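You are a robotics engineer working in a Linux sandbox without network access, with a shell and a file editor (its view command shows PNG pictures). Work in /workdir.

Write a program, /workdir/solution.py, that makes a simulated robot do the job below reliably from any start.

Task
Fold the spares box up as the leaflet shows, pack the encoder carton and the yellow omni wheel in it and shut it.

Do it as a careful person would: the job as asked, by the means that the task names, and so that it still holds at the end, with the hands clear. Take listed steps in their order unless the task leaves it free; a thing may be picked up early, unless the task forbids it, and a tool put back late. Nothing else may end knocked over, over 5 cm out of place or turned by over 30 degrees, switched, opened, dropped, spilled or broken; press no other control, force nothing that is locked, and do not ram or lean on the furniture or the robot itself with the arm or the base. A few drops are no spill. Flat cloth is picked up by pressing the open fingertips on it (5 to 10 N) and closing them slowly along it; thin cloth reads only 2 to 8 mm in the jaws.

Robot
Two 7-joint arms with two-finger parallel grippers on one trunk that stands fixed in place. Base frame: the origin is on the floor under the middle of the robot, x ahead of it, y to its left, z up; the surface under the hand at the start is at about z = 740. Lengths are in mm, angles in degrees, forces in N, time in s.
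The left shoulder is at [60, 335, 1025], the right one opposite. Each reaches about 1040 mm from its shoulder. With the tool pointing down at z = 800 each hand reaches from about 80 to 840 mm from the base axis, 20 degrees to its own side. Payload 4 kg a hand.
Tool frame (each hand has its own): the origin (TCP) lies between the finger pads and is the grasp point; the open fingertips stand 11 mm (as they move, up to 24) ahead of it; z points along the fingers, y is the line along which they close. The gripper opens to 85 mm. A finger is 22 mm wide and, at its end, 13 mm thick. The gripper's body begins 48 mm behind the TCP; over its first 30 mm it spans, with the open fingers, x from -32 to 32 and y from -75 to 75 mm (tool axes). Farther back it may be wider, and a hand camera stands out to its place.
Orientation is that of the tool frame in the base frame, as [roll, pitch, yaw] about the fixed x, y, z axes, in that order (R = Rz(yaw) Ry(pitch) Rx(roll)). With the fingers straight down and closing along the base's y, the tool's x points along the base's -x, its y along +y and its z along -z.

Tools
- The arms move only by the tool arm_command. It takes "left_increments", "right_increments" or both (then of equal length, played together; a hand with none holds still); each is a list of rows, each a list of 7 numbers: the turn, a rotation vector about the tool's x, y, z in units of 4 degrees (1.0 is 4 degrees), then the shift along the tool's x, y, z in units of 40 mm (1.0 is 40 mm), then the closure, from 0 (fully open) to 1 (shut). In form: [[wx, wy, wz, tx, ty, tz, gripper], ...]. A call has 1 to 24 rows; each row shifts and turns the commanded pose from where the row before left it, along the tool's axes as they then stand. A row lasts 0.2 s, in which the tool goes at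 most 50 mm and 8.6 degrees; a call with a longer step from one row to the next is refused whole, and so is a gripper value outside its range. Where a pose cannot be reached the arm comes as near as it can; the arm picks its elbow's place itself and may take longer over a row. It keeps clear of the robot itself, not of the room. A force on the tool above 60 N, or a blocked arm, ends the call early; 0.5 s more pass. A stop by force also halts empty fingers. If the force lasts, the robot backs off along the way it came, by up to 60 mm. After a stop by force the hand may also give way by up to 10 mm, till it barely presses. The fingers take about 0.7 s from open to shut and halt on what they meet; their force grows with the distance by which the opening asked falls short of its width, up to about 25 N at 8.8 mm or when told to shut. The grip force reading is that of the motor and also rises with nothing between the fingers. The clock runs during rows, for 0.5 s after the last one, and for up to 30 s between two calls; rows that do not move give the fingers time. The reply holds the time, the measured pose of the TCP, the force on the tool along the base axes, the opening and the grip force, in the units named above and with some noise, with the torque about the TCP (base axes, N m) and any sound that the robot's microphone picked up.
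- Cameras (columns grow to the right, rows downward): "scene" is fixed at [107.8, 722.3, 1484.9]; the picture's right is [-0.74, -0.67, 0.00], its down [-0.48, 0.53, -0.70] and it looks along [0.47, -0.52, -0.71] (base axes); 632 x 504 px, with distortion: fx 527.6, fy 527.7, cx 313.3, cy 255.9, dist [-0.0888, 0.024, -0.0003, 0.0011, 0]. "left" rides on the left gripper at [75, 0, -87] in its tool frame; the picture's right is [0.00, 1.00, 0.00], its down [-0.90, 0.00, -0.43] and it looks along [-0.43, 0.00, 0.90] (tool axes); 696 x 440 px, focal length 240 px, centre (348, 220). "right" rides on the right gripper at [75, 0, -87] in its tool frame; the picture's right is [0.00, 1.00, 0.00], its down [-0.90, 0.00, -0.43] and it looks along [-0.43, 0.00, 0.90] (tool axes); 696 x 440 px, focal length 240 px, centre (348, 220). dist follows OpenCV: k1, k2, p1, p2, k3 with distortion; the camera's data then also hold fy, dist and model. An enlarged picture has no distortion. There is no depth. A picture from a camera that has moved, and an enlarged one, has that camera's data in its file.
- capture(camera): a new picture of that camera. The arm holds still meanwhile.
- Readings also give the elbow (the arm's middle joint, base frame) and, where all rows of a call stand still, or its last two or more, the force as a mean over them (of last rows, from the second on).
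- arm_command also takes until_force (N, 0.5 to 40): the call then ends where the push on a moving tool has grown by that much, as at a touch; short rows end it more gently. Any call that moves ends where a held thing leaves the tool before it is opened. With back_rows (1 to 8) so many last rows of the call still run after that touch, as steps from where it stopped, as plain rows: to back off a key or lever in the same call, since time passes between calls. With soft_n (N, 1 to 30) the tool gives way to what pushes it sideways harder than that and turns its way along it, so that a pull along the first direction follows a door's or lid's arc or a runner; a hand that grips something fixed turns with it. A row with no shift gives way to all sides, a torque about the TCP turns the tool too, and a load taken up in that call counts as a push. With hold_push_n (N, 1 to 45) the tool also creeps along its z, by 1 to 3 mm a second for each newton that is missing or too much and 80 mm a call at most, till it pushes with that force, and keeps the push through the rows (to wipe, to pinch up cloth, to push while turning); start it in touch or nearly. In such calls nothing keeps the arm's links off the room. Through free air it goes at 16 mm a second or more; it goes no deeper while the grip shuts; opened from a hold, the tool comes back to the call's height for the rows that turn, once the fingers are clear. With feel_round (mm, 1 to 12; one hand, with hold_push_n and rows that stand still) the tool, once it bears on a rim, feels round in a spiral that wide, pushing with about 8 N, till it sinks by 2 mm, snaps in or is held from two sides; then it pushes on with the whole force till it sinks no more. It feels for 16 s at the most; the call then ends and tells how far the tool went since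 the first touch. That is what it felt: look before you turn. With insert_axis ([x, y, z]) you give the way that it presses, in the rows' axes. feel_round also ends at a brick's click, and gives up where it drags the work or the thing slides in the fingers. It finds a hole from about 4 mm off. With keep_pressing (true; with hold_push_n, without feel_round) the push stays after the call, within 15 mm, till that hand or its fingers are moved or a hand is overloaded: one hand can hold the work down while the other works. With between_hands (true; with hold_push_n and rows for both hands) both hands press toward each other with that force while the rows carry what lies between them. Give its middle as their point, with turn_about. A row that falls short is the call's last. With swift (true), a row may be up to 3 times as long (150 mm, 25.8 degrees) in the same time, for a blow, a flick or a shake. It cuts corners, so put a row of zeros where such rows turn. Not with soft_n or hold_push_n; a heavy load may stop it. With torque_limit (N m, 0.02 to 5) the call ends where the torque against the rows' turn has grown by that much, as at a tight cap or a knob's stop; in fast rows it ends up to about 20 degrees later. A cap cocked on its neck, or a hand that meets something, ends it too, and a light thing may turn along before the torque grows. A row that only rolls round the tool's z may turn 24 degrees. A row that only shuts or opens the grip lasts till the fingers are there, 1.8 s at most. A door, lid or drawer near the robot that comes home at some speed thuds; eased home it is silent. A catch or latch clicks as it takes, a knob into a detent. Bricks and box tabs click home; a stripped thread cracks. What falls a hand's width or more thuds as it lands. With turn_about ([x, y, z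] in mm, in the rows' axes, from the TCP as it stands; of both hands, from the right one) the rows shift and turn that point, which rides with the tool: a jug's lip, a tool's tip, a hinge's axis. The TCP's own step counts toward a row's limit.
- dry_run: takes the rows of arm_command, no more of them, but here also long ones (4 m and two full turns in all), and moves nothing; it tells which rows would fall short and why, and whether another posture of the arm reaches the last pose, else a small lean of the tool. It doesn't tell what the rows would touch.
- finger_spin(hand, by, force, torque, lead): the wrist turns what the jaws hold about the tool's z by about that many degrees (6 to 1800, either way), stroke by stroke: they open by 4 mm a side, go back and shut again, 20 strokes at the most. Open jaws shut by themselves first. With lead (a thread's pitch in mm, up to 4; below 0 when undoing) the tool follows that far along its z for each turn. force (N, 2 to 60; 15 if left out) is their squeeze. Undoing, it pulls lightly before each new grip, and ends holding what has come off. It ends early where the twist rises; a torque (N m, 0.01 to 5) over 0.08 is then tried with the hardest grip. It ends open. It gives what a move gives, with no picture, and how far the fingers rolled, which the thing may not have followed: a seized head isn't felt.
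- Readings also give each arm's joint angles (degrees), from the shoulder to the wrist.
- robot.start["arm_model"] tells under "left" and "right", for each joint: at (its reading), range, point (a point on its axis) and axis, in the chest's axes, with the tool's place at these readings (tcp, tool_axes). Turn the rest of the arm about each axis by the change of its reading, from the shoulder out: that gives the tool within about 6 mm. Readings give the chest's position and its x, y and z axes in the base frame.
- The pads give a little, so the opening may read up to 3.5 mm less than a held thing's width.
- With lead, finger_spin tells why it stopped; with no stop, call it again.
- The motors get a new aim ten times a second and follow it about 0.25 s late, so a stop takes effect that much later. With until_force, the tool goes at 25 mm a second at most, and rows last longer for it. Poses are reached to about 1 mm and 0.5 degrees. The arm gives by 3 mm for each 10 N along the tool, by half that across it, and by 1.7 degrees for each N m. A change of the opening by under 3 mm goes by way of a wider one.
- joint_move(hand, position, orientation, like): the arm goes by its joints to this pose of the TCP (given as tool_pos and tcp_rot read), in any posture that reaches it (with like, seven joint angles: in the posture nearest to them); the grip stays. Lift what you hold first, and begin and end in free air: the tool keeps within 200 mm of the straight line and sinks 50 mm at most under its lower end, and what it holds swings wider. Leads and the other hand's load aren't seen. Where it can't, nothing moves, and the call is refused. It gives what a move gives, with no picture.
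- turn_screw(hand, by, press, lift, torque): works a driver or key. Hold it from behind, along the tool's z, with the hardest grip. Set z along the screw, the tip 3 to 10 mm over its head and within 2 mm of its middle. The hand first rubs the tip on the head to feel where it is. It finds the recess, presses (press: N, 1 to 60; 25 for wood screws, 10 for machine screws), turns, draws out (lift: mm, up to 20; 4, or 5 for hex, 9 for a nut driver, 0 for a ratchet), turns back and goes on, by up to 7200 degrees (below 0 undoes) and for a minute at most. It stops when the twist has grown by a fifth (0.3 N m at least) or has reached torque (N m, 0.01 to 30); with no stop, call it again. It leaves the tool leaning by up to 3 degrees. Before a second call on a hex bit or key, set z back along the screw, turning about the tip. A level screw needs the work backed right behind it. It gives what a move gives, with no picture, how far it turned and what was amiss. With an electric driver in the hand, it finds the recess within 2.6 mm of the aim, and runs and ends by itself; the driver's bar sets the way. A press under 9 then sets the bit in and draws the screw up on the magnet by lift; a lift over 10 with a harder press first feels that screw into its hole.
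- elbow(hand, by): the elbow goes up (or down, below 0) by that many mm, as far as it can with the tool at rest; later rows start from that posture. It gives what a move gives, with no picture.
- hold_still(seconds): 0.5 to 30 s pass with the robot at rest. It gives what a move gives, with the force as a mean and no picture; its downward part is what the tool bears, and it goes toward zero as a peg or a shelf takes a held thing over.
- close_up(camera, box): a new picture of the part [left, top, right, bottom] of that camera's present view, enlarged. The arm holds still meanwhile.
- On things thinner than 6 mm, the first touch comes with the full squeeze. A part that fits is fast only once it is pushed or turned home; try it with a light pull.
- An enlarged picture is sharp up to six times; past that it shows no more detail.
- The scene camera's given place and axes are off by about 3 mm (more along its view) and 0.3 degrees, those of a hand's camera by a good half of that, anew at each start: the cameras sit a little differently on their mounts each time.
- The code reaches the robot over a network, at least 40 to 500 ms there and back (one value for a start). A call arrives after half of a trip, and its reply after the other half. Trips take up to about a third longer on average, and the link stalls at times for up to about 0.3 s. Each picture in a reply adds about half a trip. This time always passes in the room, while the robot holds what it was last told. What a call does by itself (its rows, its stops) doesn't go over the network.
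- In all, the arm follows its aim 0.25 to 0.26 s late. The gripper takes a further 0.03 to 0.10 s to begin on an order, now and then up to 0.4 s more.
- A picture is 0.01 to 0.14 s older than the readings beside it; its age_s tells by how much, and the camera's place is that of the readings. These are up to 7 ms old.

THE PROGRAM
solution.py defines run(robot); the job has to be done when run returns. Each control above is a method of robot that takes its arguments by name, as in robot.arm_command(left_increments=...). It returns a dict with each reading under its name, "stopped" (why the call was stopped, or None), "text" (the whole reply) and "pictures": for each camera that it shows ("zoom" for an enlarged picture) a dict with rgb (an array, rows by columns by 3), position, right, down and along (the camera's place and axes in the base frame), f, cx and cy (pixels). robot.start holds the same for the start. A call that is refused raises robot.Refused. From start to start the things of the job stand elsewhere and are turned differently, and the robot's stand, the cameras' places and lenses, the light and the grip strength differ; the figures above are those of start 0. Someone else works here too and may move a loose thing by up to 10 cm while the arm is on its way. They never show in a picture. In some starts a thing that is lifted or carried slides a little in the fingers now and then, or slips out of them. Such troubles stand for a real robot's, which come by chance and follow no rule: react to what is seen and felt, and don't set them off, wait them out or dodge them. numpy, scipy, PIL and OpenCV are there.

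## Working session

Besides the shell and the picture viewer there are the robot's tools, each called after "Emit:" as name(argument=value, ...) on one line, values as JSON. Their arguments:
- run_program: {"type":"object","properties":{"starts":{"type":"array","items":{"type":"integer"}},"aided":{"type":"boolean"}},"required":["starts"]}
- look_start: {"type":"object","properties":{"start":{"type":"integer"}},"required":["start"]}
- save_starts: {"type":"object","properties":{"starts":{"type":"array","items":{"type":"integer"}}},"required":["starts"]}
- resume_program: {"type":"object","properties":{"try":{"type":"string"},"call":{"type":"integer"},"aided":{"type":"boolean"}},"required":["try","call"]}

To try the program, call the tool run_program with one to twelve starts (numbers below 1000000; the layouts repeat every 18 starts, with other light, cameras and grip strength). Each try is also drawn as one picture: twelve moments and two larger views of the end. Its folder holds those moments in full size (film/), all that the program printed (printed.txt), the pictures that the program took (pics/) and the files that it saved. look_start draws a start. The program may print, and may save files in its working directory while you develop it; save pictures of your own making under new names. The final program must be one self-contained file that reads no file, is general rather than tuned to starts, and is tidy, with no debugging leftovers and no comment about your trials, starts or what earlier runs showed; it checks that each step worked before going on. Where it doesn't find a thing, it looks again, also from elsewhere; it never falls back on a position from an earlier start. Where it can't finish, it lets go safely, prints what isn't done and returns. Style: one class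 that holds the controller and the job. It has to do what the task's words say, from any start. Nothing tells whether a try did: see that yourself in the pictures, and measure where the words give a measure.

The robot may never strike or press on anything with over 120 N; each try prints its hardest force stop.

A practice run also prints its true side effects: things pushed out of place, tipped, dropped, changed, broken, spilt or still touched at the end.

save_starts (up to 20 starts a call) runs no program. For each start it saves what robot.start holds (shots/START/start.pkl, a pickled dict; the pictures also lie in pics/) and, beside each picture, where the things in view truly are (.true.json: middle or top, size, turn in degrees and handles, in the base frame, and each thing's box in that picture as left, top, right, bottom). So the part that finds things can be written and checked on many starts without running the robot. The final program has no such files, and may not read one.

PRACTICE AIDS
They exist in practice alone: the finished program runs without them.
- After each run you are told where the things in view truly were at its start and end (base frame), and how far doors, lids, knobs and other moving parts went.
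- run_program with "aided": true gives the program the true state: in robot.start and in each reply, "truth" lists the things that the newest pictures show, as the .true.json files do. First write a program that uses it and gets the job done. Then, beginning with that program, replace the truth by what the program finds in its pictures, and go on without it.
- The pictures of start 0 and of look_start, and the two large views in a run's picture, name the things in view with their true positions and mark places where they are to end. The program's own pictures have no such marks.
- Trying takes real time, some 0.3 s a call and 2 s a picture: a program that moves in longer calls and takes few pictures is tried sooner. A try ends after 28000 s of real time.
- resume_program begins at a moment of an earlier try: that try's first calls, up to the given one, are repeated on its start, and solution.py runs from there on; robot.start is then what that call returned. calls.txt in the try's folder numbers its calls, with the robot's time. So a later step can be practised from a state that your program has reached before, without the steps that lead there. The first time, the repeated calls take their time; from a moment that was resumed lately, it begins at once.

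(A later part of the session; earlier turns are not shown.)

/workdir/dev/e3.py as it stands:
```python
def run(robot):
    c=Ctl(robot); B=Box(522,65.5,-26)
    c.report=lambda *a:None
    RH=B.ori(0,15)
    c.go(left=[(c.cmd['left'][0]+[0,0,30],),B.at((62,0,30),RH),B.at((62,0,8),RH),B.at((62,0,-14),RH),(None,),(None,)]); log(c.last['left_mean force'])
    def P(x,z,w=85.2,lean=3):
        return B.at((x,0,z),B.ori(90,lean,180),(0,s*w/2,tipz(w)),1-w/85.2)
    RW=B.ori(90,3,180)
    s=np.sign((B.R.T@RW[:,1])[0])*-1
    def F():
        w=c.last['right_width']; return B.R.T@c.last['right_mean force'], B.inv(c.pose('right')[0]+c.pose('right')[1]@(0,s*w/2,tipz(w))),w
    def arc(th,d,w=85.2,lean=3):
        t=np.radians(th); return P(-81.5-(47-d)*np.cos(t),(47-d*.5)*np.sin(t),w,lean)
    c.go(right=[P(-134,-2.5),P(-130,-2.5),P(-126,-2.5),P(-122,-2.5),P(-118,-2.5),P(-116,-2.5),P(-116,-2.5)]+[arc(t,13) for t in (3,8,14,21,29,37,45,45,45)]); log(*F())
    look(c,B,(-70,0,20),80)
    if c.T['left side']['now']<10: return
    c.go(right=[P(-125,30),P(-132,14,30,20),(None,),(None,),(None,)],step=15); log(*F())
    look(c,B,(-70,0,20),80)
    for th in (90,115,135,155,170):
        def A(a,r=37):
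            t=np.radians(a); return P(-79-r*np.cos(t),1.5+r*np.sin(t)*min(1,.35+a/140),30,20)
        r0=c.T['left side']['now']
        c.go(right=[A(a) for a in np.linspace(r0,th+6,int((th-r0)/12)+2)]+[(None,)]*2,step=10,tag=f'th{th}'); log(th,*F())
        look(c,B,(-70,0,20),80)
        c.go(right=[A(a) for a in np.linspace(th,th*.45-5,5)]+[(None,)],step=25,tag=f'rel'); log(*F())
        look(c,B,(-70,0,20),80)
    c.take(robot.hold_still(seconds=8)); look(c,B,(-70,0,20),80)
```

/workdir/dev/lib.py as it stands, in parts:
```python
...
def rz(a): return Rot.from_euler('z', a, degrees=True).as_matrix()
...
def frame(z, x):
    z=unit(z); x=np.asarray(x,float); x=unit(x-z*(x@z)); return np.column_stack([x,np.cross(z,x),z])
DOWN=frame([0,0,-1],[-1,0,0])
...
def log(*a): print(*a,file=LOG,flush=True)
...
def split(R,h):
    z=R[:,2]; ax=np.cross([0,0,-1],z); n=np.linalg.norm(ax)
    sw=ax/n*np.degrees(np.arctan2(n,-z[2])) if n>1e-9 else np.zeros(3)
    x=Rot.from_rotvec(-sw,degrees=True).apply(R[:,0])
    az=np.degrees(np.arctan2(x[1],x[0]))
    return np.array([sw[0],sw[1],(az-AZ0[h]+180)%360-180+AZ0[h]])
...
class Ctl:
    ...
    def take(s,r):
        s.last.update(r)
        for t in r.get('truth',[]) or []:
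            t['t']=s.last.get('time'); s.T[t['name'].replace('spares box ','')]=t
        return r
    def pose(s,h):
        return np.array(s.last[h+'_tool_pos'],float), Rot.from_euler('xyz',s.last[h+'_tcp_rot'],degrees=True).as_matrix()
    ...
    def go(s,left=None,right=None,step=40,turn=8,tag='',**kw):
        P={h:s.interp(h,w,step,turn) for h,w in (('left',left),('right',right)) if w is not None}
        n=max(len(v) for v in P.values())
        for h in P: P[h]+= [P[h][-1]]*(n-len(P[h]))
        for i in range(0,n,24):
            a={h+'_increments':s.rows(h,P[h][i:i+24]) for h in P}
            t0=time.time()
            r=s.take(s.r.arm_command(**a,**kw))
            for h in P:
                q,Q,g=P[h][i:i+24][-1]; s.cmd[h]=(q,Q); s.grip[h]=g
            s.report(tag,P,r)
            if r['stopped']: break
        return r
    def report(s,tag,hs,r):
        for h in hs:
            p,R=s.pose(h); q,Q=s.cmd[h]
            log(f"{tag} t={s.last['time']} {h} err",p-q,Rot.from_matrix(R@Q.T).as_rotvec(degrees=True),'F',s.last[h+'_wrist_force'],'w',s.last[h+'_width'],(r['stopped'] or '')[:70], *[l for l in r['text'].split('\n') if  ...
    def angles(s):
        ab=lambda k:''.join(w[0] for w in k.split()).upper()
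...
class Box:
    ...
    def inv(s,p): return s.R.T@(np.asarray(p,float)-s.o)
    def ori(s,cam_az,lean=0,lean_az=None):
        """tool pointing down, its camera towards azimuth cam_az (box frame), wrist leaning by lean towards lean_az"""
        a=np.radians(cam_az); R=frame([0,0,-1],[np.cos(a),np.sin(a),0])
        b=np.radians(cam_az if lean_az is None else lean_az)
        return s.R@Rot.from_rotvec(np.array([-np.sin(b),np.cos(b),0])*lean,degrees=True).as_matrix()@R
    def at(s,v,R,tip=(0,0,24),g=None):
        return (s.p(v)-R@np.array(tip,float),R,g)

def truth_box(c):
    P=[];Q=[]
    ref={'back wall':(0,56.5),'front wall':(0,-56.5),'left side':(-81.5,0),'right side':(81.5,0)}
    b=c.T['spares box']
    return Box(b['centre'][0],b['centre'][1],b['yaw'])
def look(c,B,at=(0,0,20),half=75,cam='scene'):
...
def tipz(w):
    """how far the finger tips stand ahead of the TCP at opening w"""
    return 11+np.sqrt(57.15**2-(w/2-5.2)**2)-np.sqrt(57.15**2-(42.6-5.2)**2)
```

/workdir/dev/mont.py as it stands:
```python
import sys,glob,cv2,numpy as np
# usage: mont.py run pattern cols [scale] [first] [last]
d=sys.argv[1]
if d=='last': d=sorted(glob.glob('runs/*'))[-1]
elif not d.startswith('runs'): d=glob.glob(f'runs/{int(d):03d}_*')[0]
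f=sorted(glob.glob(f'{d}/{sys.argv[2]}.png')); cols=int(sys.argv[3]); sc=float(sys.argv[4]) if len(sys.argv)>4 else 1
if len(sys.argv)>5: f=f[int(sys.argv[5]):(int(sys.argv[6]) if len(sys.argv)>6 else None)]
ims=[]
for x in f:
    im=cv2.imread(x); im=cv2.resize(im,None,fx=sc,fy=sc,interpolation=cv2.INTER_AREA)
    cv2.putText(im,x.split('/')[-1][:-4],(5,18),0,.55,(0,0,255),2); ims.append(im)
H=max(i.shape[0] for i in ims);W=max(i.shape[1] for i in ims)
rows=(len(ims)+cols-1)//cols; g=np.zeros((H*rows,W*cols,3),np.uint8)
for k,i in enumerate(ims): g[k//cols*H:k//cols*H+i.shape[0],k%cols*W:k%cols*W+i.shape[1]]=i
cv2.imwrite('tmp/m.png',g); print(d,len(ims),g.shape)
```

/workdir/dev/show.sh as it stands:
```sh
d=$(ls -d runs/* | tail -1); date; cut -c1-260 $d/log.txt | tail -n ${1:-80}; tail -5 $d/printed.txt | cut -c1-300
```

Emit:
resume_program(try="008_start4", call=13, aided=true)

```text
start 4: the program ran to its end; ended at 30 s after 4 calls; force stops 0; side effects: pk box is still touched; pk box left side is still touched; picture: runs/012_start4/film.png
truly, at the start (base frame, mm): spares box middle [522.0, 66.0, 741.0], turned -26.0 degrees; encoder carton middle [387.0, 325.0, 749.0], turned 167.0 degrees; spares box inside top [522.0, 67.0, 743.0], turned -26.0 degrees; yellow omni wheel middle [442.0, -159.0, 748.0], turned 131.0 degrees; spares box left lid wing middle [507.0, 249.0, 741.0], turned to 0.0 degrees (shut 90.0, open 0.0); spares box left back ear middle [463.0, 184.0, 741.0], turned to 0.0 degrees (shut 90.0, open 0.0); spares box lid middle [590.0, 205.0, 741.0], turned to -0.0 degrees (shut 90.0, open 0.0); spares box back wall middle [557.0, 138.0, 741.0], turned to -0.0 degrees (shut 90.0, open 0.0); spares box lid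 flap middle [621.0, 269.0, 741.0], turned to 0.0 degrees (shut 90.0, open 0.0); spares box inner wall middle [463.0, -54.0, 741.0], turned to 0.0 degrees (shut 90.0, open 0.0); spares box left side middle [427.0, 112.0, 741.0], turned to -0.0 degrees (shut 90.0, open 0.0); spares box wall top middle [475.0, -30.0, 741.0], turned to -0.0 degrees (shut 90.0, open 0.0); spares box front wall middle [486.0, -6.0, 741.0], turned to -0.0 degrees (shut 90.0, open 0.0); spares box left front ear middle [391.0, 38.0, 741.0], turned to -0.0 degrees (shut 90.0, open 0.0); spares box right front ear middle [580.0, -54.0, 741.0], turned to -0.0 degrees (shut 90.0, open 0.0); spares box right lid wing middle [675.0, 166.0, 741.0], turned to 0.0 degrees (shut 90.0, open 0.0)
truly, at the end (base frame, mm): spares box middle [526.0, 63.0, 741.0], turned -26.0 degrees; encoder carton middle [387.0, 325.0, 749.0], turned 167.0 degrees; spares box inside top [527.0, 65.0, 743.0], turned -26.0 degrees; yellow omni wheel middle [442.0, -159.0, 748.0], turned 131.0 degrees; spares box left side middle [432.0, 110.0, 742.0], turned to -0.0 degrees (shut 90.0, open 0.0); spares box right side middle [621.0, 17.0, 741.0], turned to 0.2 degrees (shut 90.0, open 0.0); spares box left back ear middle [467.0, 181.0, 742.0], turned to 0.1 degrees (shut 90.0, open 0.0); spares box left front ear middle [396.0, 36.0, 742.0], turned to -0.0 degrees (shut 90.0, open 0.0); spares box right front ear middle [585.0, -57.0, 742.0], turned to 0.0 degrees (shut 90.0, open 0.0); spares box right back ear middle [656.0, 89.0, 742.0], turned to 0.2 degrees (shut 90.0, open 0.0); spares box front wall middle [491.0, -9.0, 742.0], turned to 0.0 degrees (shut 90.0, open 0.0); spares box back wall middle [562.0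, 136.0, 741.0], turned to 0.2 degrees (shut 90.0, open 0.0); spares box wall top middle [479.0, -33.0, 742.0], turned to -0.0 degrees (shut 90.0, open 0.0); spares box inner wall middle [468.0, -57.0, 742.0], turned to -0.0 degrees (shut 90.0, open 0.0); spares box left lid wing middle [511.0, 247.0, 742.0], turned to -0.0 degrees (shut 90.0, open 0.0); spares box right lid wing middle [680.0, 164.0, 742.0], turned to 0.0 degrees (shut 90.0, open 0.0)
truly, parts that move: spares box left lid wing turns from 90 (shut) to 0 (open) degrees: 0 at the start, 0 to 0 on the way, -0 at the end; spares box left back ear turns from 90 (shut) to 0 (open) degrees: 0 at the start, 0 to 0.1 on the way, 0.1 at the end; spares box lid turns from 90 (shut) to 0 (open) degrees: -0 at the start, -0 to -0 on the way, -0 at the end; spares box back wall turns from 90 (shut) to 0 (open) degrees: -0 at the start, -0 to 0.2 on the way, 0.2 at the end; spares box lid flap turns from 90 (shut) to 0 (open) degrees: 0 at the start, 0 to 0 on the way, 0 at the end; spares box inner wall turns from 90 (shut) to 0 (open) degrees: 0 at the start, 0 to 0 on the way, -0 at the end; spares box left side turns from 90 (shut) to 0 (open) degrees: -0 at the start, -0 to -0 on the way, -0 at the end; spares box wall top turns from 90 (shut) to 0 (open) degrees: -0 at the start, -0 to -0 on the way, -0 at the end
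```

```bash
cd /workdir; sh dev/show.sh; python3 dev/mont.py last 'pics/*zoom' 5 .45
```

```text
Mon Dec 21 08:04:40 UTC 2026
[-14.1, 8.48, 48.33]
[0.1 0.3 0.3] [-123.4    0.6   -0.1] 85.5
    >> BW=0 LBE=0 RBE=0 RS=0 [526.0, 63.0, 741.0] -26.0 0
runs/012_start4 1 (227, 1420, 3)
```

View /workdir/tmp/m.png

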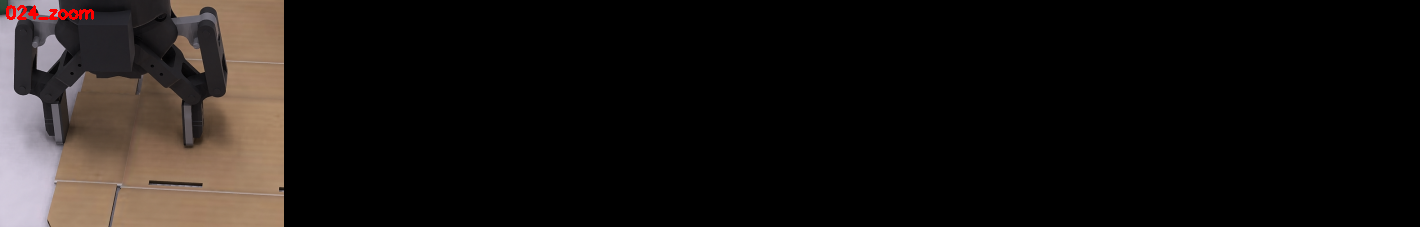

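```bash
cd /workdir; tail -5 runs/012_start4/calls.txt; python3 - <<'EOF'
s=open('dev/lib.py').read()
s=s.replace("""            s.report(tag,P,r)
""","""            if tag: s.report(tag,P,r)
            extra=[l for l in r['text'].split('\\n') if not l.startswith(('left_','right_','time','chest','left joints','right joints'))]
            if extra: log('   !!',r['time'],extra)
""")
s=s.replace(""",(r['stopped'] or '')[:70], *[l for l in r['text'].split('\\n') if 'sound' in l or 'hear' in l or 'short' in l or 'microph' in l])""",")")
open('dev/lib.py','w').write(s)
EOF
sed -i 's/B.at((62,0,-14),RH)/B.at((62,0,-7),RH)/' dev/e3.py; cat dev/lib.py dev/e3.py > solution.py
```

```text
13 23.3 s arm_command
14 27.3 s arm_command
15 29.5 s arm_command
16 29.6 s capture
17 29.7 s close_up
```

Emit:
resume_program(try="008_start4", call=13, aided=true)

```text
start 4: the program ran to its end; ended at 31 s after 4 calls; force stops 0; side effects: pk box is still touched; pk box left side is still touched; picture: runs/013_start4/film.png
truly, at the start (base frame, mm): spares box middle [522.0, 66.0, 741.0], turned -26.0 degrees; encoder carton middle [387.0, 325.0, 749.0], turned 167.0 degrees; spares box inside top [522.0, 67.0, 743.0], turned -26.0 degrees; yellow omni wheel middle [442.0, -159.0, 748.0], turned 131.0 degrees; spares box left lid wing middle [507.0, 249.0, 741.0], turned to 0.0 degrees (shut 90.0, open 0.0); spares box left back ear middle [463.0, 184.0, 741.0], turned to 0.0 degrees (shut 90.0, open 0.0); spares box lid middle [590.0, 205.0, 741.0], turned to -0.0 degrees (shut 90.0, open 0.0); spares box back wall middle [557.0, 138.0, 741.0], turned to -0.0 degrees (shut 90.0, open 0.0); spares box lid flap middle [621.0, 269.0, 741.0], turned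 to 0.0 degrees (shut 90.0, open 0.0); spares box inner wall middle [463.0, -54.0, 741.0], turned to 0.0 degrees (shut 90.0, open 0.0); spares box left side middle [427.0, 112.0, 741.0], turned to -0.0 degrees (shut 90.0, open 0.0); spares box wall top middle [475.0, -30.0, 741.0], turned to -0.0 degrees (shut 90.0, open 0.0); spares box front wall middle [486.0, -6.0, 741.0], turned to -0.0 degrees (shut 90.0, open 0.0); spares box left front ear middle [391.0, 38.0, 741.0], turned to -0.0 degrees (shut 90.0, open 0.0); spares box right front ear middle [580.0, -54.0, 741.0], turned to -0.0 degrees (shut 90.0, open 0.0); spares box right lid wing middle [675.0, 166.0, 741.0], turned to 0.0 degrees (shut 90.0, open 0.0)
truly, at the end (base frame, mm): spares box middle [528.0, 63.0, 741.0], turned -26.0 degrees; encoder carton middle [387.0, 325.0, 749.0], turned 167.0 degrees; spares box inside top [528.0, 64.0, 743.0], turned -26.0 degrees; yellow omni wheel middle [442.0, -159.0, 748.0], turned 131.0 degrees; spares box left side middle [433.0, 109.0, 742.0], turned to 1.4 degrees (shut 90.0, open 0.0); spares box right side middle [622.0, 16.0, 741.0], turned to 0.2 degrees (shut 90.0, open 0.0); spares box left back ear middle [468.0, 180.0, 742.0], turned to 0.1 degrees (shut 90.0, open 0.0); spares box left front ear middle [397.0, 35.0, 742.0], turned to -0.0 degrees (shut 90.0, open 0.0); spares box right front ear middle [586.0, -58.0, 742.0], turned to 0.0 degrees (shut 90.0, open 0.0); spares box right back ear middle [657.0, 88.0, 742.0], turned to 0.1 degrees (shut 90.0, open 0.0); spares box front wall middle [492.0, -9.0, 742.0], turned to 0.0 degrees (shut 90.0, open 0.0); spares box back wall middle [563.0, 135.0, 741.0], turned to 0.2 degrees (shut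 90.0, open 0.0); spares box wall top middle [480.0, -34.0, 742.0], turned to -0.0 degrees (shut 90.0, open 0.0); spares box inner wall middle [469.0, -57.0, 742.0], turned to -0.0 degrees (shut 90.0, open 0.0); spares box left lid wing middle [513.0, 246.0, 742.0], turned to -0.0 degrees (shut 90.0, open 0.0); spares box right lid wing middle [681.0, 163.0, 742.0], turned to -0.0 degrees (shut 90.0, open 0.0)
truly, parts that move: spares box left lid wing turns from 90 (shut) to 0 (open) degrees: 0 at the start, 0 to 0 on the way, -0 at the end; spares box left back ear turns from 90 (shut) to 0 (open) degrees: 0 at the start, 0 to 0.1 on the way, 0.1 at the end; spares box lid turns from 90 (shut) to 0 (open) degrees: -0 at the start, -0 to -0 on the way, -0 at the end; spares box back wall turns from 90 (shut) to 0 (open) degrees: -0 at the start, -0 to 0.2 on the way, 0.2 at the end; spares box lid flap turns from 90 (shut) to 0 (open) degrees: 0 at the start, 0 to 0 on the way, 0 at the end; spares box inner wall turns from 90 (shut) to 0 (open) degrees: 0 at the start, 0 to 0 on the way, -0 at the end; spares box left side turns from 90 (shut) to 0 (open) degrees: -0 at the start, -0 to 1.4 on the way, 1.4 at the end; spares box wall top turns from 90 (shut) to 0 (open) degrees: -0 at the start, -0 to -0 on the way, -0 at the end
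```

```bash
cd /workdir; sh dev/show.sh; python3 dev/mont.py last 'pics/*zoom' 5 .45
```

```text
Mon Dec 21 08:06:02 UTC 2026
[-12.47, 7.98, 39.59]
   !! 30.8 ['right hand out of reach, approached as far as the arm can: row 9 (row 9: the arm would meet the other arm; short by 3.0 mm and 0.0 degrees)']
[0.1 0.3 0.3] [-122.     0.6    0.8] 85.5
    >> BW=0 LBE=0 LS=1 RBE=0 RS=0 [528.0, 63.0, 741.0] -26.0 0
runs/013_start4 1 (227, 1420, 3)
```

View /workdir/tmp/m.png

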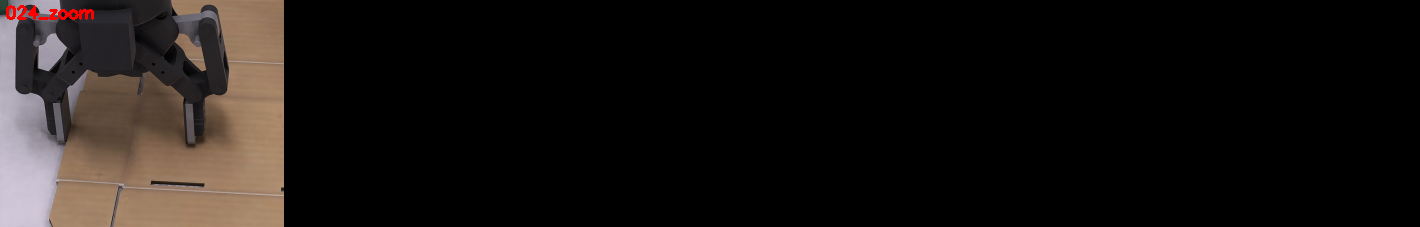

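```bash
cd /workdir; cat > dev/e4.py <<'EOF'
def run(robot):
    c=Ctl(robot); B=truth_box(c); F_,L_='left','right'
    c.go(left=[([450,330,930],frame([0,-1,-.45],[0,0,1]))],right=[([450,0,830],DOWN@rz(180),1.)])
    log(c.pose('right'))
    c.take(robot.capture(camera='left'))
    c.take(robot.close_up(camera='left',box=[198,0,498,190]))
    c.go(right=[([450,0,830],frame([0,0,-1],[0,-1,0]),0.)])
    c.take(robot.close_up(camera='left',box=[198,0,498,190]))
    RH=B.ori(90,28); w=44; tipH=(-11,0,tipz(w))
    def P(x,z,w=85.2,lean=3,y=-15):
        R=B.ori(-90,lean,180); s=-np.sign((B.R.T@R[:,1])[0])
        return B.at((x,y,z),R,(0,s*w/2,tipz(w)),1-w/85.2)
    s=-np.sign((B.R.T@P(0,0)[1][:,1])[0])
    def F():
        w=c.last['left_width']; return B.R.T@c.last['left_mean force'], B.inv(c.pose('left')[0]+c.pose('left')[1]@(0,s*w/2,tipz(w))),w
    tipH=(11,0,tipz(w))
    H=lambda z:B.at((10,48,z),RH,tipH,1-w/85.2)
    c.go(right=[H(60),H(8)],left=[P(-136,100),P(-136,6)])
    for z in (0,-5,-10,-15,-20):
        c.go(right=[H(z)]*3); log(z,B.R.T@c.last['right_mean force'],B.inv(c.pose('right')[0]+c.pose('right')[1]@tipH))
        if c.last['right_mean force'][2]>28: break
    def arc(th,d,w=85.2,lean=3):
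        t=np.radians(th); return P(-81.5-(47-d)*np.cos(t),(47-d*.5)*np.sin(t),w,lean)
    c.go(left=[P(-136,-2.5),P(-134,-2.5),P(-130,-2.5),P(-126,-2.5),P(-122,-2.5),P(-118,-2.5),P(-116,-2.5),P(-116,-2.5)]+[arc(t,13) for t in (3,8,14,21,29,37,45,45,45)]); log(*F())
    look(c,B,(-70,0,20),80)
    if c.T['left side']['now']<10: return
    c.go(left=[P(-125,30),P(-132,12,30,10),(None,),(None,),(None,)],step=15); log(*F())
    look(c,B,(-70,0,20),80)
    for th in (90,115,135,155,170):
        def A(a,r=37):
            t=np.radians(a); return P(-79-r*np.cos(t),1.5+r*np.sin(t)*min(1,.35+a/140),30,10)
        r0=c.T['left side']['now']
        c.go(left=[A(a) for a in np.linspace(r0,th+6,int((th-r0)/12)+2)]+[(None,)]*2,step=10); log(th,*F())
        look(c,B,(-70,0,20),80)
        c.go(left=[A(a) for a in np.linspace(th,th*.45-5,5)]+[(None,)],step=25); log(*F())
        look(c,B,(-70,0,20),80)
    c.take(robot.hold_still(seconds=8)); look(c,B,(-70,0,20),80)
EOF
cat dev/lib.py dev/e4.py > solution.py
```

```text
(no output)
```

Emit:
run_program(starts=[15], aided=true)

```text
start 15: the program ran to its end; ended at 21 s after 14 calls; force stops 0; side effects: none; picture: runs/014_start15/film.png
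truly, at the start (base frame, mm): spares box middle [464.0, -99.0, 741.0], turned 180.0 degrees; encoder carton middle [416.0, 211.0, 749.0], turned 123.0 degrees; spares box inside top [464.0, -101.0, 743.0], turned 180.0 degrees; yellow omni wheel middle [292.0, -497.0, 748.0], turned 161.0 degrees; spares box left front ear middle [569.0, -17.0, 741.0], turned to -0.0 degrees (shut 90.0, open 0.0); spares box inner wall middle [464.0, 34.0, 741.0], turned to 0.0 degrees (shut 90.0, open 0.0); spares box wall top middle [464.0, 8.0, 741.0], turned to -0.0 degrees (shut 90.0, open 0.0); spares box front wall middle [464.0, -19.0, 741.0], turned to -0.0 degrees (shut 90.0, open 0.0); spares box left side middle [569.0, -99.0, 741.0], turned to -0.0 degrees (shut 90.0, open 0.0); leaflet middle [787.0, -97.0, 873.0], turned -88.0 degrees; spares box right front ear middle [359.0, -17.0, 741.0], turned to -0.0 degrees (shut 90.0, open 0.0); spares box left back ear middle [569.0, -179.0, 741.0], turned to 0.0 degrees (shut 90.0, open 0.0); spares box right side middle [359.0, -99.0, 741.0], turned to -0.0 degrees (shut 90.0, open 0.0); spares box back wall middle [464.0, -179.0, 741.0], turned to -0.0 degrees (shut 90.0, open 0.0); orange ball middle [456.0, -405.0, 765.0], turned 106.0 degrees; spares box right back ear middle [359.0, -179.0, 741.0], turned to 0.0 degrees (shut 90.0, open 0.0)
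truly, at the end (base frame, mm): spares box middle [464.0, -99.0, 741.0], turned 180.0 degrees; encoder carton middle [416.0, 211.0, 749.0], turned 123.0 degrees; spares box inside top [464.0, -101.0, 743.0], turned 180.0 degrees; yellow omni wheel middle [292.0, -497.0, 748.0], turned 161.0 degrees; orange ball middle [456.0, -405.0, 765.0], turned 106.0 degrees; ball dish middle [456.0, -405.0, 749.0], turned -77.0 degrees; spares box lid flap middle [464.0, -325.0, 741.0], turned to 0.0 degrees (shut 90.0, open 0.0); spares box right lid wing middle [370.0, -257.0, 741.0], turned to 0.0 degrees (shut 90.0, open 0.0); spares box lid middle [464.0, -254.0, 741.0], turned to -0.0 degrees (shut 90.0, open 0.0); spares box inner wall middle [464.0, 34.0, 741.0], turned to 0.0 degrees (shut 90.0, open 0.0); spares box right back ear middle [359.0, -179.0, 741.0], turned to 0.0 degrees (shut 90.0, open 0.0); spares box back wall middle [464.0, -179.0, 741.0], turned to -0.0 degrees (shut 90.0, open 0.0); spares box wall top middle [464.0, 8.0, 741.0], turned to -0.0 degrees (shut 90.0, open 0.0); spares box left lid wing middle [558.0, -257.0, 741.0], turned to 0.0 degrees (shut 90.0, open 0.0); spares box front wall middle [464.0, -19.0, 741.0], turned to -0.0 degrees (shut 90.0, open 0.0); spares box left front ear middle [569.0, -17.0, 741.0], turned to -0.0 degrees (shut 90.0, open 0.0)
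truly, parts that move: spares box left front ear turns from 90 (shut) to 0 (open) degrees: -0 at the start, -0 to -0 on the way, -0 at the end; spares box inner wall turns from 90 (shut) to 0 (open) degrees: 0 at the start, 0 to 0 on the way, 0 at the end; spares box wall top turns from 90 (shut) to 0 (open) degrees: -0 at the start, -0 to -0 on the way, -0 at the end; spares box front wall turns from 90 (shut) to 0 (open) degrees: -0 at the start, -0 to -0 on the way, -0 at the end; spares box left side turns from 90 (shut) to 0 (open) degrees: -0 at the start, -0 to -0 on the way, -0 at the end; spares box right front ear turns from 90 (shut) to 0 (open) degrees: -0 at the start, -0 to -0 on the way, -0 at the end; spares box left back ear turns from 90 (shut) to 0 (open) degrees: 0 at the start, 0 to 0 on the way, 0 at the end; spares box right side turns from 90 (shut) to 0 (open) degrees: -0 at the start, -0 to -0 on the way, -0 at the end
```

```bash
cd /workdir; sh dev/show.sh; python3 dev/mont.py last 'pics/*zoom' 2 1 0 2; cp tmp/m.png tmp/m1.png; python3 dev/mont.py last 'pics/*zoom' 5 .45 2
```

```text
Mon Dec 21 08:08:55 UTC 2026
   !! 4.0 ['right hand out of reach, approached as far as the arm can: row 13 (row 13: joint 6, 7 at its end (1 is at the shoulder); short by 32.0 mm and 7.0 degrees)']
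(array([ 377.9, -366.5,  919.3]), array([[-0.,  1.,  0.],
       [ 1.,  0., -0.],
       [-0.,  0., -1.]]))
   !! 5.6 ['right hand out of reach, approached as far as the arm can: row 1 (row 1: joint 6, 7 at its end (1 is at the shoulder); short by 1.0 mm and 7.0 degrees)']
   !! 7.4 ['right hand out of reach, approached as far as the arm can: row 1 (row 1: joint 6, 7 at its end (1 is at the shoulder); short by 34.0 mm and 6.0 degrees)']
0 [-0.1 -0.  -0.1] [ 88.4 252.8 149.2]
-5 [ 0.2  0.2 -0.1] [ 88.9 250.2 144.8]
-10 [-0.2  0.2 -0.5] [ 89.5 248.6 140.2]
-15 [ 0.  -0.3 -0.1] [ 89.2 247.  135.5]
   !! 16.0 ['right hand out of reach, approached as far as the arm can: row 1 (row 1: joint 6, 7 at its end (1 is at the shoulder); short by 6.0 mm and 0.0 degrees)']
-20 [ 0.  -0.3 -0.1] [ 89.2 247.  135.5]
[-0.  -0.4  0. ] [  26.  -312.8  135. ] 85.2
    >>  [464.0, -99.0, 741.0] 180.0 0
runs/014_start15 2 (440, 1392, 3)
runs/014_start15 1 (227, 1420, 3)
```

View /workdir/tmp/m.png

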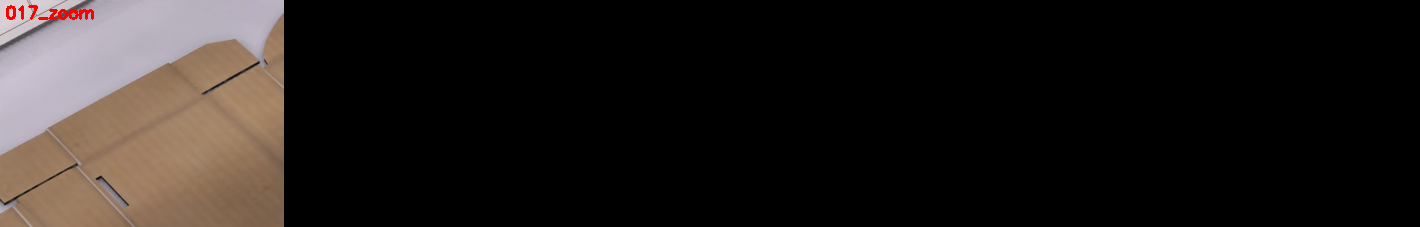

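View /workdir/tmp/m1.png

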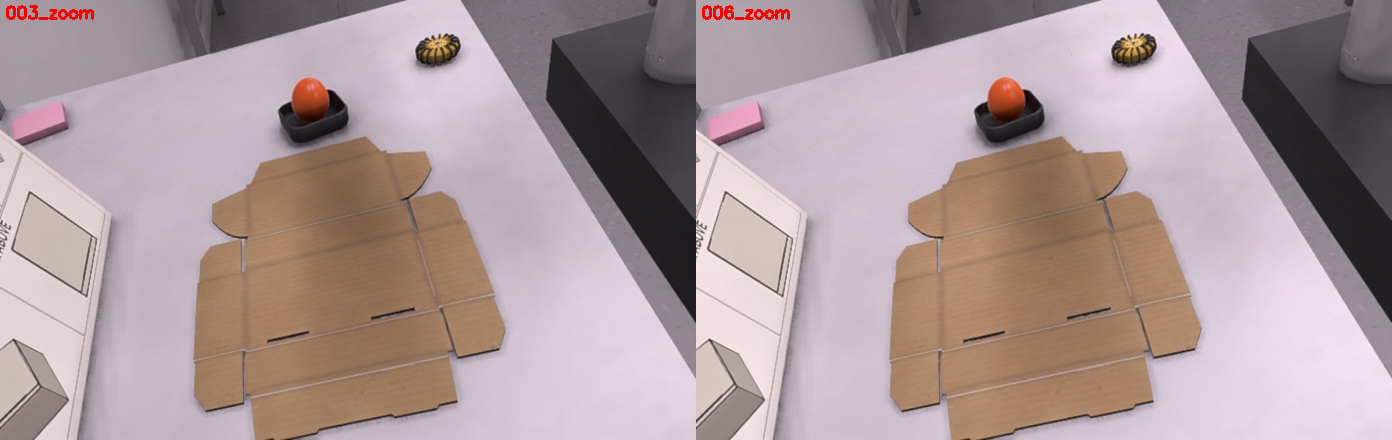

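```bash
cd /workdir; cat > dev/lib.py <<'EOF'
import numpy as np, json, time, cv2
from scipy.spatial.transform import Rotation as Rot
np.set_printoptions(precision=1, suppress=True, linewidth=200)
LOG=open('log.txt','w')
def log(*a): print(*a,file=LOG,flush=True)
def cs(a): return np.array([np.cos(np.radians(a)),np.sin(np.radians(a))])
def unit(v):
    v=np.asarray(v,float); return v/np.linalg.norm(v)
def frame(z, x):
    z=unit(z); x=np.asarray(x,float); x=unit(x-z*(x@z)); return np.column_stack([x,np.cross(z,x),z])
def tipz(w): return 11+np.sqrt(57.15**2-(w/2-5.2)**2)-np.sqrt(57.15**2-(42.6-5.2)**2)
AZ0={'left':-37.,'right':37.}; SIDE={'left':1,'right':-1}
def split(R,h):
    z=R[:,2]; ax=np.cross([0,0,-1],z); n=np.linalg.norm(ax)
    sw=ax/n*np.degrees(np.arctan2(n,-z[2])) if n>1e-9 else np.zeros(3)
    x=Rot.from_rotvec(-sw,degrees=True).apply(R[:,0])
    az=np.degrees(np.arctan2(x[1],x[0]))
    return np.array([sw[0],sw[1],(az-AZ0[h]+180)%360-180+AZ0[h]])
def join(v):
    return Rot.from_rotvec([v[0],v[1],0],degrees=True).as_matrix()@frame([0,0,-1],[*cs(v[2]),0])
STAY=(None,None,None)
class Short(Exception): pass
class Ctl:
    def __init__(s, robot):
        s.r=robot; s.last=dict(robot.start); s.cmd={}; s.w={}; s.T={}; s.scene=robot.start.get('pictures',{}).get('scene')
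        s.take(robot.start)
        for h in ('left','right'):
            s.sync(h); w=s.last[h+'_width']; s.w[h]=0. if w<2 else 85. if w>83 else w
    def sync(s,h): s.cmd[h]=s.pose(h)
    def take(s,r):
        s.last.update(r)
        for t in r.get('truth',[]) or []:
            t['t']=s.last.get('time'); s.T[t['name'].replace('spares box ','')]=t
        return r
    def pose(s,h):
        return np.array(s.last[h+'_tool_pos'],float), Rot.from_euler('xyz',s.last[h+'_tcp_rot'],degrees=True).as_matrix()
    def rows(s,h,poses):
        p,R=s.cmd[h]; out=[]
        for q,Q,w in poses:
            out.append([*(Rot.from_matrix(R.T@Q).as_rotvec(degrees=True)/4),*(R.T@(q-p)/40),np.clip(1-w/85.,0,1)]); p,R=q,Q
        return [[float(x) for x in r] for r in out]
    def interp(s,h,way,step,turn):
        p,R=s.cmd[h]; w=s.w[h]; out=[]
        for q,Q,v in way:
            q=p if q is None else np.asarray(q,float); Q=R if Q is None else Q
            if v is not None: w=v
            a,b=split(R,h),split(Q,h); rv=np.array([np.linalg.norm((b-a)[:2]),abs(b-a)[2]*1.05])
            n=int(max(1,np.ceil(np.linalg.norm(q-p)/step-1e-6),np.ceil(np.linalg.norm(rv)/turn-1e-6)))
            for i in range(1,n+1): out.append((p+(q-p)*i/n,join(a+(b-a)*i/n),w))
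            p,R=q,Q
        return out
    def go(s,ways,step=40,turn=8,**kw):
        P={h:s.interp(h,w,step,turn) for h,w in ways.items()}
        n=max(len(v) for v in P.values())
        for h in P: P[h]+= [P[h][-1]]*(n-len(P[h]))
        for i in range(0,n,24):
            r=s.take(s.r.arm_command(**{h+'_increments':s.rows(h,P[h][i:i+24]) for h in P},**kw))
            for h in P:
                q,Q,w=P[h][i:i+24][-1]; s.cmd[h]=(q,Q); s.w[h]=w
            extra=[l for l in r['text'].split('\n') if not l.startswith(('left_','right_','time','chest','left joints','right joints'))]
            if extra: log('   !!',r['time'],[e[:200] for e in extra])
            if 'out of reach' in r['text']: raise Short()
            if r['stopped']:
                for h in P: s.sync(h)
                break
        return r
    def ready(s,h,y=300,z=950,cam=-90):
        k=SIDE[h]; R=frame([0,0,-1],[*cs(-k*cam),0]); j1=np.degrees(np.arctan2(335-y,390))
        s.take(s.r.joint_move(hand=h,position=[450,k*y,z],orientation=list(Rot.from_matrix(R).as_euler('xyz',degrees=True)),like=[j1,28,0,90,0,62,cam-j1]))
        s.sync(h)
    def angles(s):
        ab=lambda k:''.join(w[0] for w in k.split()).upper()
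        b=s.T['spares box']
        log('    >>',s.last['time'],' '.join(f"{ab(k)}={v['now']:.0f}"+('' if v['t']==s.last['time'] else '?') for k,v in sorted(s.T.items()) if 'now' in v and abs(v['now'])>.6), b['centre'], b['yaw'], b['tilt'])

class Box:
    """u points away from the robot, v to the lid"""
    def __init__(s,x,y,yaw,z=740.):
        s.o=np.array([x,y,z],float); u=np.array([*cs(yaw),0]); v=np.array([*cs(yaw+90),0]); s.yaw=yaw
        s.flip=1 if u[0]>0 else -1
        s.R=np.column_stack([u*s.flip,v,[0,0,1]])
        s.F,s.L=('right','left') if v[1]>0 else ('left','right')
    def p(s,v): return s.o+s.R@np.array(v,float)
    def inv(s,p): return s.R.T@(np.asarray(p,float)-s.o)
    def ori(s,cam,lean=(0,0)):
        l=s.R@[lean[0],lean[1],0]
        return Rot.from_rotvec([-l[1],l[0],0],degrees=True).as_matrix()@frame([0,0,-1],s.R@[*cs(cam),0])
    def hand(s,at,cam,lean=(0,0),w=0,pad=None,x=0,out=0):
        """pose whose tip point lies at `at`; pad: azimuth of the finger whose inner edge is meant"""
        R=s.ori(cam,lean); y=0 if pad is None else np.sign(R[:,1]@s.R@[*cs(pad),0])*(w/2+out)
        return (s.p(at)-R@[x,y,tipz(w)],R,w)
    def name(s,su): return 'right' if su*s.flip>0 else 'left'

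def truth_box(c):
    b=c.T['spares box']
    return Box(b['centre'][0],b['centre'][1],b['yaw'])
def tip(c,B,h,pad=None,x=0):
    p,R=c.pose(h); w=c.last[h+'_width']; y=0 if pad is None else np.sign(R[:,1]@B.R@[*cs(pad),0])*w/2
    return B.inv(p+R@[x,y,tipz(w)])
def force(c,B,h): return B.R.T@c.last[h+'_mean force']
def look(c,B,at=(0,0,20),half=75):
    if c.scene is None: c.scene=c.take(c.r.capture(camera='scene'))['pictures']['scene']
    C=c.scene; d=B.p(at)-C['position']; z=d@C['along']
    u=C['cx']+C['f']*(d@C['right'])/z; v=C['cy']+C['f']*(d@C['down'])/z
    h=half/z*C['f']
    c.take(c.r.close_up(camera='scene',box=[int(max(0,u-h*1.25)),int(max(0,v-h)),int(min(631,u+h*1.25)),int(min(503,v+h))]))
    c.angles()
EOF
cat > dev/e4.py <<'EOF'
def run(robot):
    c=Ctl(robot); B=truth_box(c); Fh,Lh=B.F,B.L
    c.ready('left'); c.ready('right')
    c.go({'left':[([450,330,930],frame([0,-1,-.45],[0,0,1]),None)],'right':[([450,0,830],frame([0,0,-1],[1,0,0]),0.)]})
    c.take(robot.close_up(camera='left',box=[198,0,498,190]))
    c.go({'right':[([450,0,830],frame([0,0,-1],[0,-1,0]),85.)]})
    c.take(robot.close_up(camera='left',box=[198,0,498,190]))
    c.go({'right':[([450,0,830],frame([0,0,-1],[0,1,0]),0.)]})
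    c.take(robot.close_up(camera='left',box=[198,0,498,190]))
    su=-1; nm=B.name(su)+' side'; pad=90-90*su
    def P(x,z,w=85,lean=3,y=-15): return B.hand((su*x,y,z),-90,(su*lean,0),w,pad)
    def F(): return force(c,B,Fh),tip(c,B,Fh,pad),c.last[Fh+'_width']
    H=lambda z:B.hand((-su*10,48,z),90,(0,28),44,x=11)
    c.go({Lh:[H(100),H(8)]})
    c.go({Fh:[P(136,100),P(136,6)]})
    for z in (0,-5,-10,-15,-20):
        c.go({Lh:[H(z)]*3}); log(z,force(c,B,Lh),tip(c,B,Lh,x=11))
        if force(c,B,Lh)[2]>28: break
    def arc(th,d,w=85,lean=3):
        t=np.radians(th); return P(81.5+(47-d)*np.cos(t),(47-d*.5)*np.sin(t),w,lean)
    c.go({Fh:[P(x,-2.5) for x in (136,134,130,126,122,118,116,116)]+[arc(t,13) for t in (3,8,14,21,29,37,45,45,45)]}); log(*F())
    look(c,B,(su*70,0,20),80)
    if c.T[nm]['now']<10: return
    c.go({Fh:[P(125,30),P(132,12,30,10)]+[STAY]*3},step=15); log(*F())
    look(c,B,(su*70,0,20),80)
    for th in (90,115,135,155,170):
        def A(a,r=37):
            t=np.radians(a); return P(79+r*np.cos(t),1.5+r*np.sin(t)*min(1,.35+a/140),30,10)
        r0=c.T[nm]['now']
        c.go({Fh:[A(a) for a in np.linspace(r0,th+6,int((th-r0)/12)+2)]+[STAY]*2},step=10); log(th,*F())
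        look(c,B,(su*70,0,20),80)
        c.go({Fh:[A(a) for a in np.linspace(th,th*.45-5,5)]+[STAY]},step=25); log(*F())
        look(c,B,(su*70,0,20),80)
    c.take(robot.hold_still(seconds=8)); look(c,B,(su*70,0,20),80)
EOF
cat dev/lib.py dev/e4.py > solution.py
```

```text
(no output)
```

Emit:
run_program(starts=[15], aided=true)

```text
start 15: the program ran to its end; ended at 98 s after 43 calls; force stops 0; side effects: pk box is still touched; picture: runs/015_start15/film.png
truly, at the start (base frame, mm): spares box middle [464.0, -99.0, 741.0], turned 180.0 degrees; encoder carton middle [416.0, 211.0, 749.0], turned 123.0 degrees; spares box inside top [464.0, -101.0, 743.0], turned 180.0 degrees; yellow omni wheel middle [292.0, -497.0, 748.0], turned 161.0 degrees; spares box left front ear middle [569.0, -17.0, 741.0], turned to -0.0 degrees (shut 90.0, open 0.0); spares box inner wall middle [464.0, 34.0, 741.0], turned to 0.0 degrees (shut 90.0, open 0.0); spares box wall top middle [464.0, 8.0, 741.0], turned to -0.0 degrees (shut 90.0, open 0.0); spares box front wall middle [464.0, -19.0, 741.0], turned to -0.0 degrees (shut 90.0, open 0.0); spares box left side middle [569.0, -99.0, 741.0], turned to -0.0 degrees (shut 90.0, open 0.0); leaflet middle [787.0, -97.0, 873.0], turned -88.0 degrees; spares box right front ear middle [359.0, -17.0, 741.0], turned to -0.0 degrees (shut 90.0, open 0.0); spares box left back ear middle [569.0, -179.0, 741.0], turned to 0.0 degrees (shut 90.0, open 0.0); spares box right side middle [359.0, -99.0, 741.0], turned to -0.0 degrees (shut 90.0, open 0.0); spares box back wall middle [464.0, -179.0, 741.0], turned to -0.0 degrees (shut 90.0, open 0.0); orange ball middle [456.0, -405.0, 765.0],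 turned 106.0 degrees; spares box right back ear middle [359.0, -179.0, 741.0], turned to 0.0 degrees (shut 90.0, open 0.0)
truly, at the end (base frame, mm): spares box middle [467.0, -99.0, 741.0], turned 179.0 degrees; encoder carton middle [416.0, 211.0, 749.0], turned 123.0 degrees; spares box inside top [467.0, -100.0, 743.0], turned 179.0 degrees; yellow omni wheel middle [292.0, -497.0, 748.0], turned 161.0 degrees; spares box right side middle [384.0, -98.0, 765.0], turned to 86.9 degrees (shut 90.0, open 0.0); spares box back wall middle [466.0, -179.0, 741.0], turned to 0.3 degrees (shut 90.0, open 0.0); spares box right front ear middle [368.0, -21.0, 764.0], turned to -35.1 degrees (shut 90.0, open 0.0); spares box right back ear middle [369.0, -173.0, 764.0], turned to -32.5 degrees (shut 90.0, open 0.0); spares box left back ear middle [571.0, -180.0, 742.0], turned to 0.3 degrees (shut 90.0, open 0.0); spares box left side middle [572.0, -100.0, 742.0], turned to 0.2 degrees (shut 90.0, open 0.0); spares box lid middle [465.0, -254.0, 742.0], turned to -0.3 degrees (shut 90.0, open 0.0); spares box front wall middle [468.0, -18.0, 742.0], turned to 0.1 degrees (shut 90.0, open 0.0); spares box wall top middle [468.0, 8.0, 742.0], turned to -0.0 degrees (shut 90.0, open 0.0); spares box left lid wing middle [559.0, -258.0, 742.0], turned to 0.0 degrees (shut 90.0, open 0.0); spares box right lid wing middle [371.0, -256.0, 742.0], turned to -0.0 degrees (shut 90.0, open 0.0); spares box inner wall middle [468.0, 35.0, 742.0], turned to -0.0 degrees (shut 90.0, open 0.0)
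truly, parts that move: spares box left front ear turns from 90 (shut) to 0 (open) degrees: -0 at the start, -0 to -0 on the way, -0 at the end; spares box inner wall turns from 90 (shut) to 0 (open) degrees: 0 at the start, 0 to 0 on the way, -0 at the end; spares box wall top turns from 90 (shut) to 0 (open) degrees: -0 at the start, -0 to -0 on the way, -0 at the end; spares box front wall turns from 90 (shut) to 0 (open) degrees: -0 at the start, -0 to 0.2 on the way, 0.1 at the end; spares box left side turns from 90 (shut) to 0 (open) degrees: -0 at the start, -0 to 0.2 on the way, 0.2 at the end; spares box right front ear turns from 90 (shut) to 0 (open) degrees: -0 at the start, -73.2 to -0 on the way, -35.1 at the end; spares box left back ear turns from 90 (shut) to 0 (open) degrees: 0 at the start, 0 to 0.3 on the way, 0.3 at the end; spares box right side turns from 90 (shut) to 0 (open) degrees: -0 at the start, -0 to 159.5 on the way, 86.9 at the end
```

```bash
cd /workdir; sh dev/show.sh; python3 dev/mont.py last 'pics/*zoom' 3 .9 0 3; cp tmp/m.png tmp/m1.png; python3 dev/mont.py last 'pics/*zoom' 5 .45 3
```

```text
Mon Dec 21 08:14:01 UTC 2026
0 [-0.8  0.7  5.6] [10.3 47.6  2.4]
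-5 [-1.5  1.2 15.9] [12.  47.6  2. ]
   !! 51.7 ['stopped in row 3 (right hand): the held thing left the tool; the commanded pose is now the measured one']
-10 [-2.6  3.1 26.9] [12.3 47.5  2.6]
-15 [-2.8  2.  37.5] [11.3 47.3  1.5]
[-10.   -2.    4.6] [-114.   -16.7   29.8] 85.5
    >> 57.7 RS=40 [467.0, -99.0, 741.0] 179.0 0
[-0.2 -0.3  0.1] [-133.4  -16.3   11.8] 30.1
    >> 60.5 RS=16 [467.0, -99.0, 741.0] 179.0 0
90 [-2.8 -0.  -0.9] [-78.1 -16.8  36.5] 30.6
    >> 63.8 RS=92 [467.0, -99.0, 741.0] 179.0 0
[-2.8 -0.  -0.9] [-110.8  -16.8   13.4] 30.3
    >> 66.1 RS=47 [467.0, -99.0, 741.0] 179.0 0
115 [-2.5 -0.6  1.4] [-62.3 -16.1  33. ] 31.0
    >> 69.0 RS=117 [467.0, -99.0, 741.0] 179.0 0
[-2.5 -0.6  1.4] [-105.9  -16.6   19.4] 29.9
    >> 71.4 RS=61 [467.0, -99.0, 741.0] 179.0 0
135 [-2.5 -0.7  5.3] [-52.5 -16.3  26.2] 30.7
    >> 74.5 RBE=-3 RFE=-4 RS=136 [467.0, -99.0, 741.0] 179.0 0
[-2.5 -0.7  5.3] [-101.1  -16.6   23.2] 30.0
    >> 76.8 RBE=-1 RFE=-1 RS=72 [467.0, -99.0, 741.0] 179.0 0
155 [-8.7 -3.9 16.9] [-48.8 -16.   21. ] 31.5
    >> 80.1 RBE=-27 RFE=-27 RS=147 [467.0, -99.0, 741.0] 179.0 0
[-8.7 -3.9 16.9] [-95.9 -16.1  28.4] 30.1
    >> 82.4 RBE=-11 RFE=-11 RS=80 [467.0, -99.0, 741.0] 179.0 0
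170 [-10.2  -6.   25.2] [-47.6 -16.3  12.8] 32.4
    >> 85.9 RBE=-68 RFE=-73 RS=160 [467.0, -99.0, 741.0] 179.0 0
[-10.2  -6.   25.2] [-92.2 -16.5  30.9] 29.9
    >> 88.1 RBE=-32 RFE=-35 RS=87 [467.0, -99.0, 741.0] 179.0 0
    >> 97.2 RBE=-32 RFE=-35 RS=87 [467.0, -99.0, 741.0] 179.0 0
runs/015_start15 3 (396, 1878, 3)
runs/015_start15 13 (681, 1420, 3)
```

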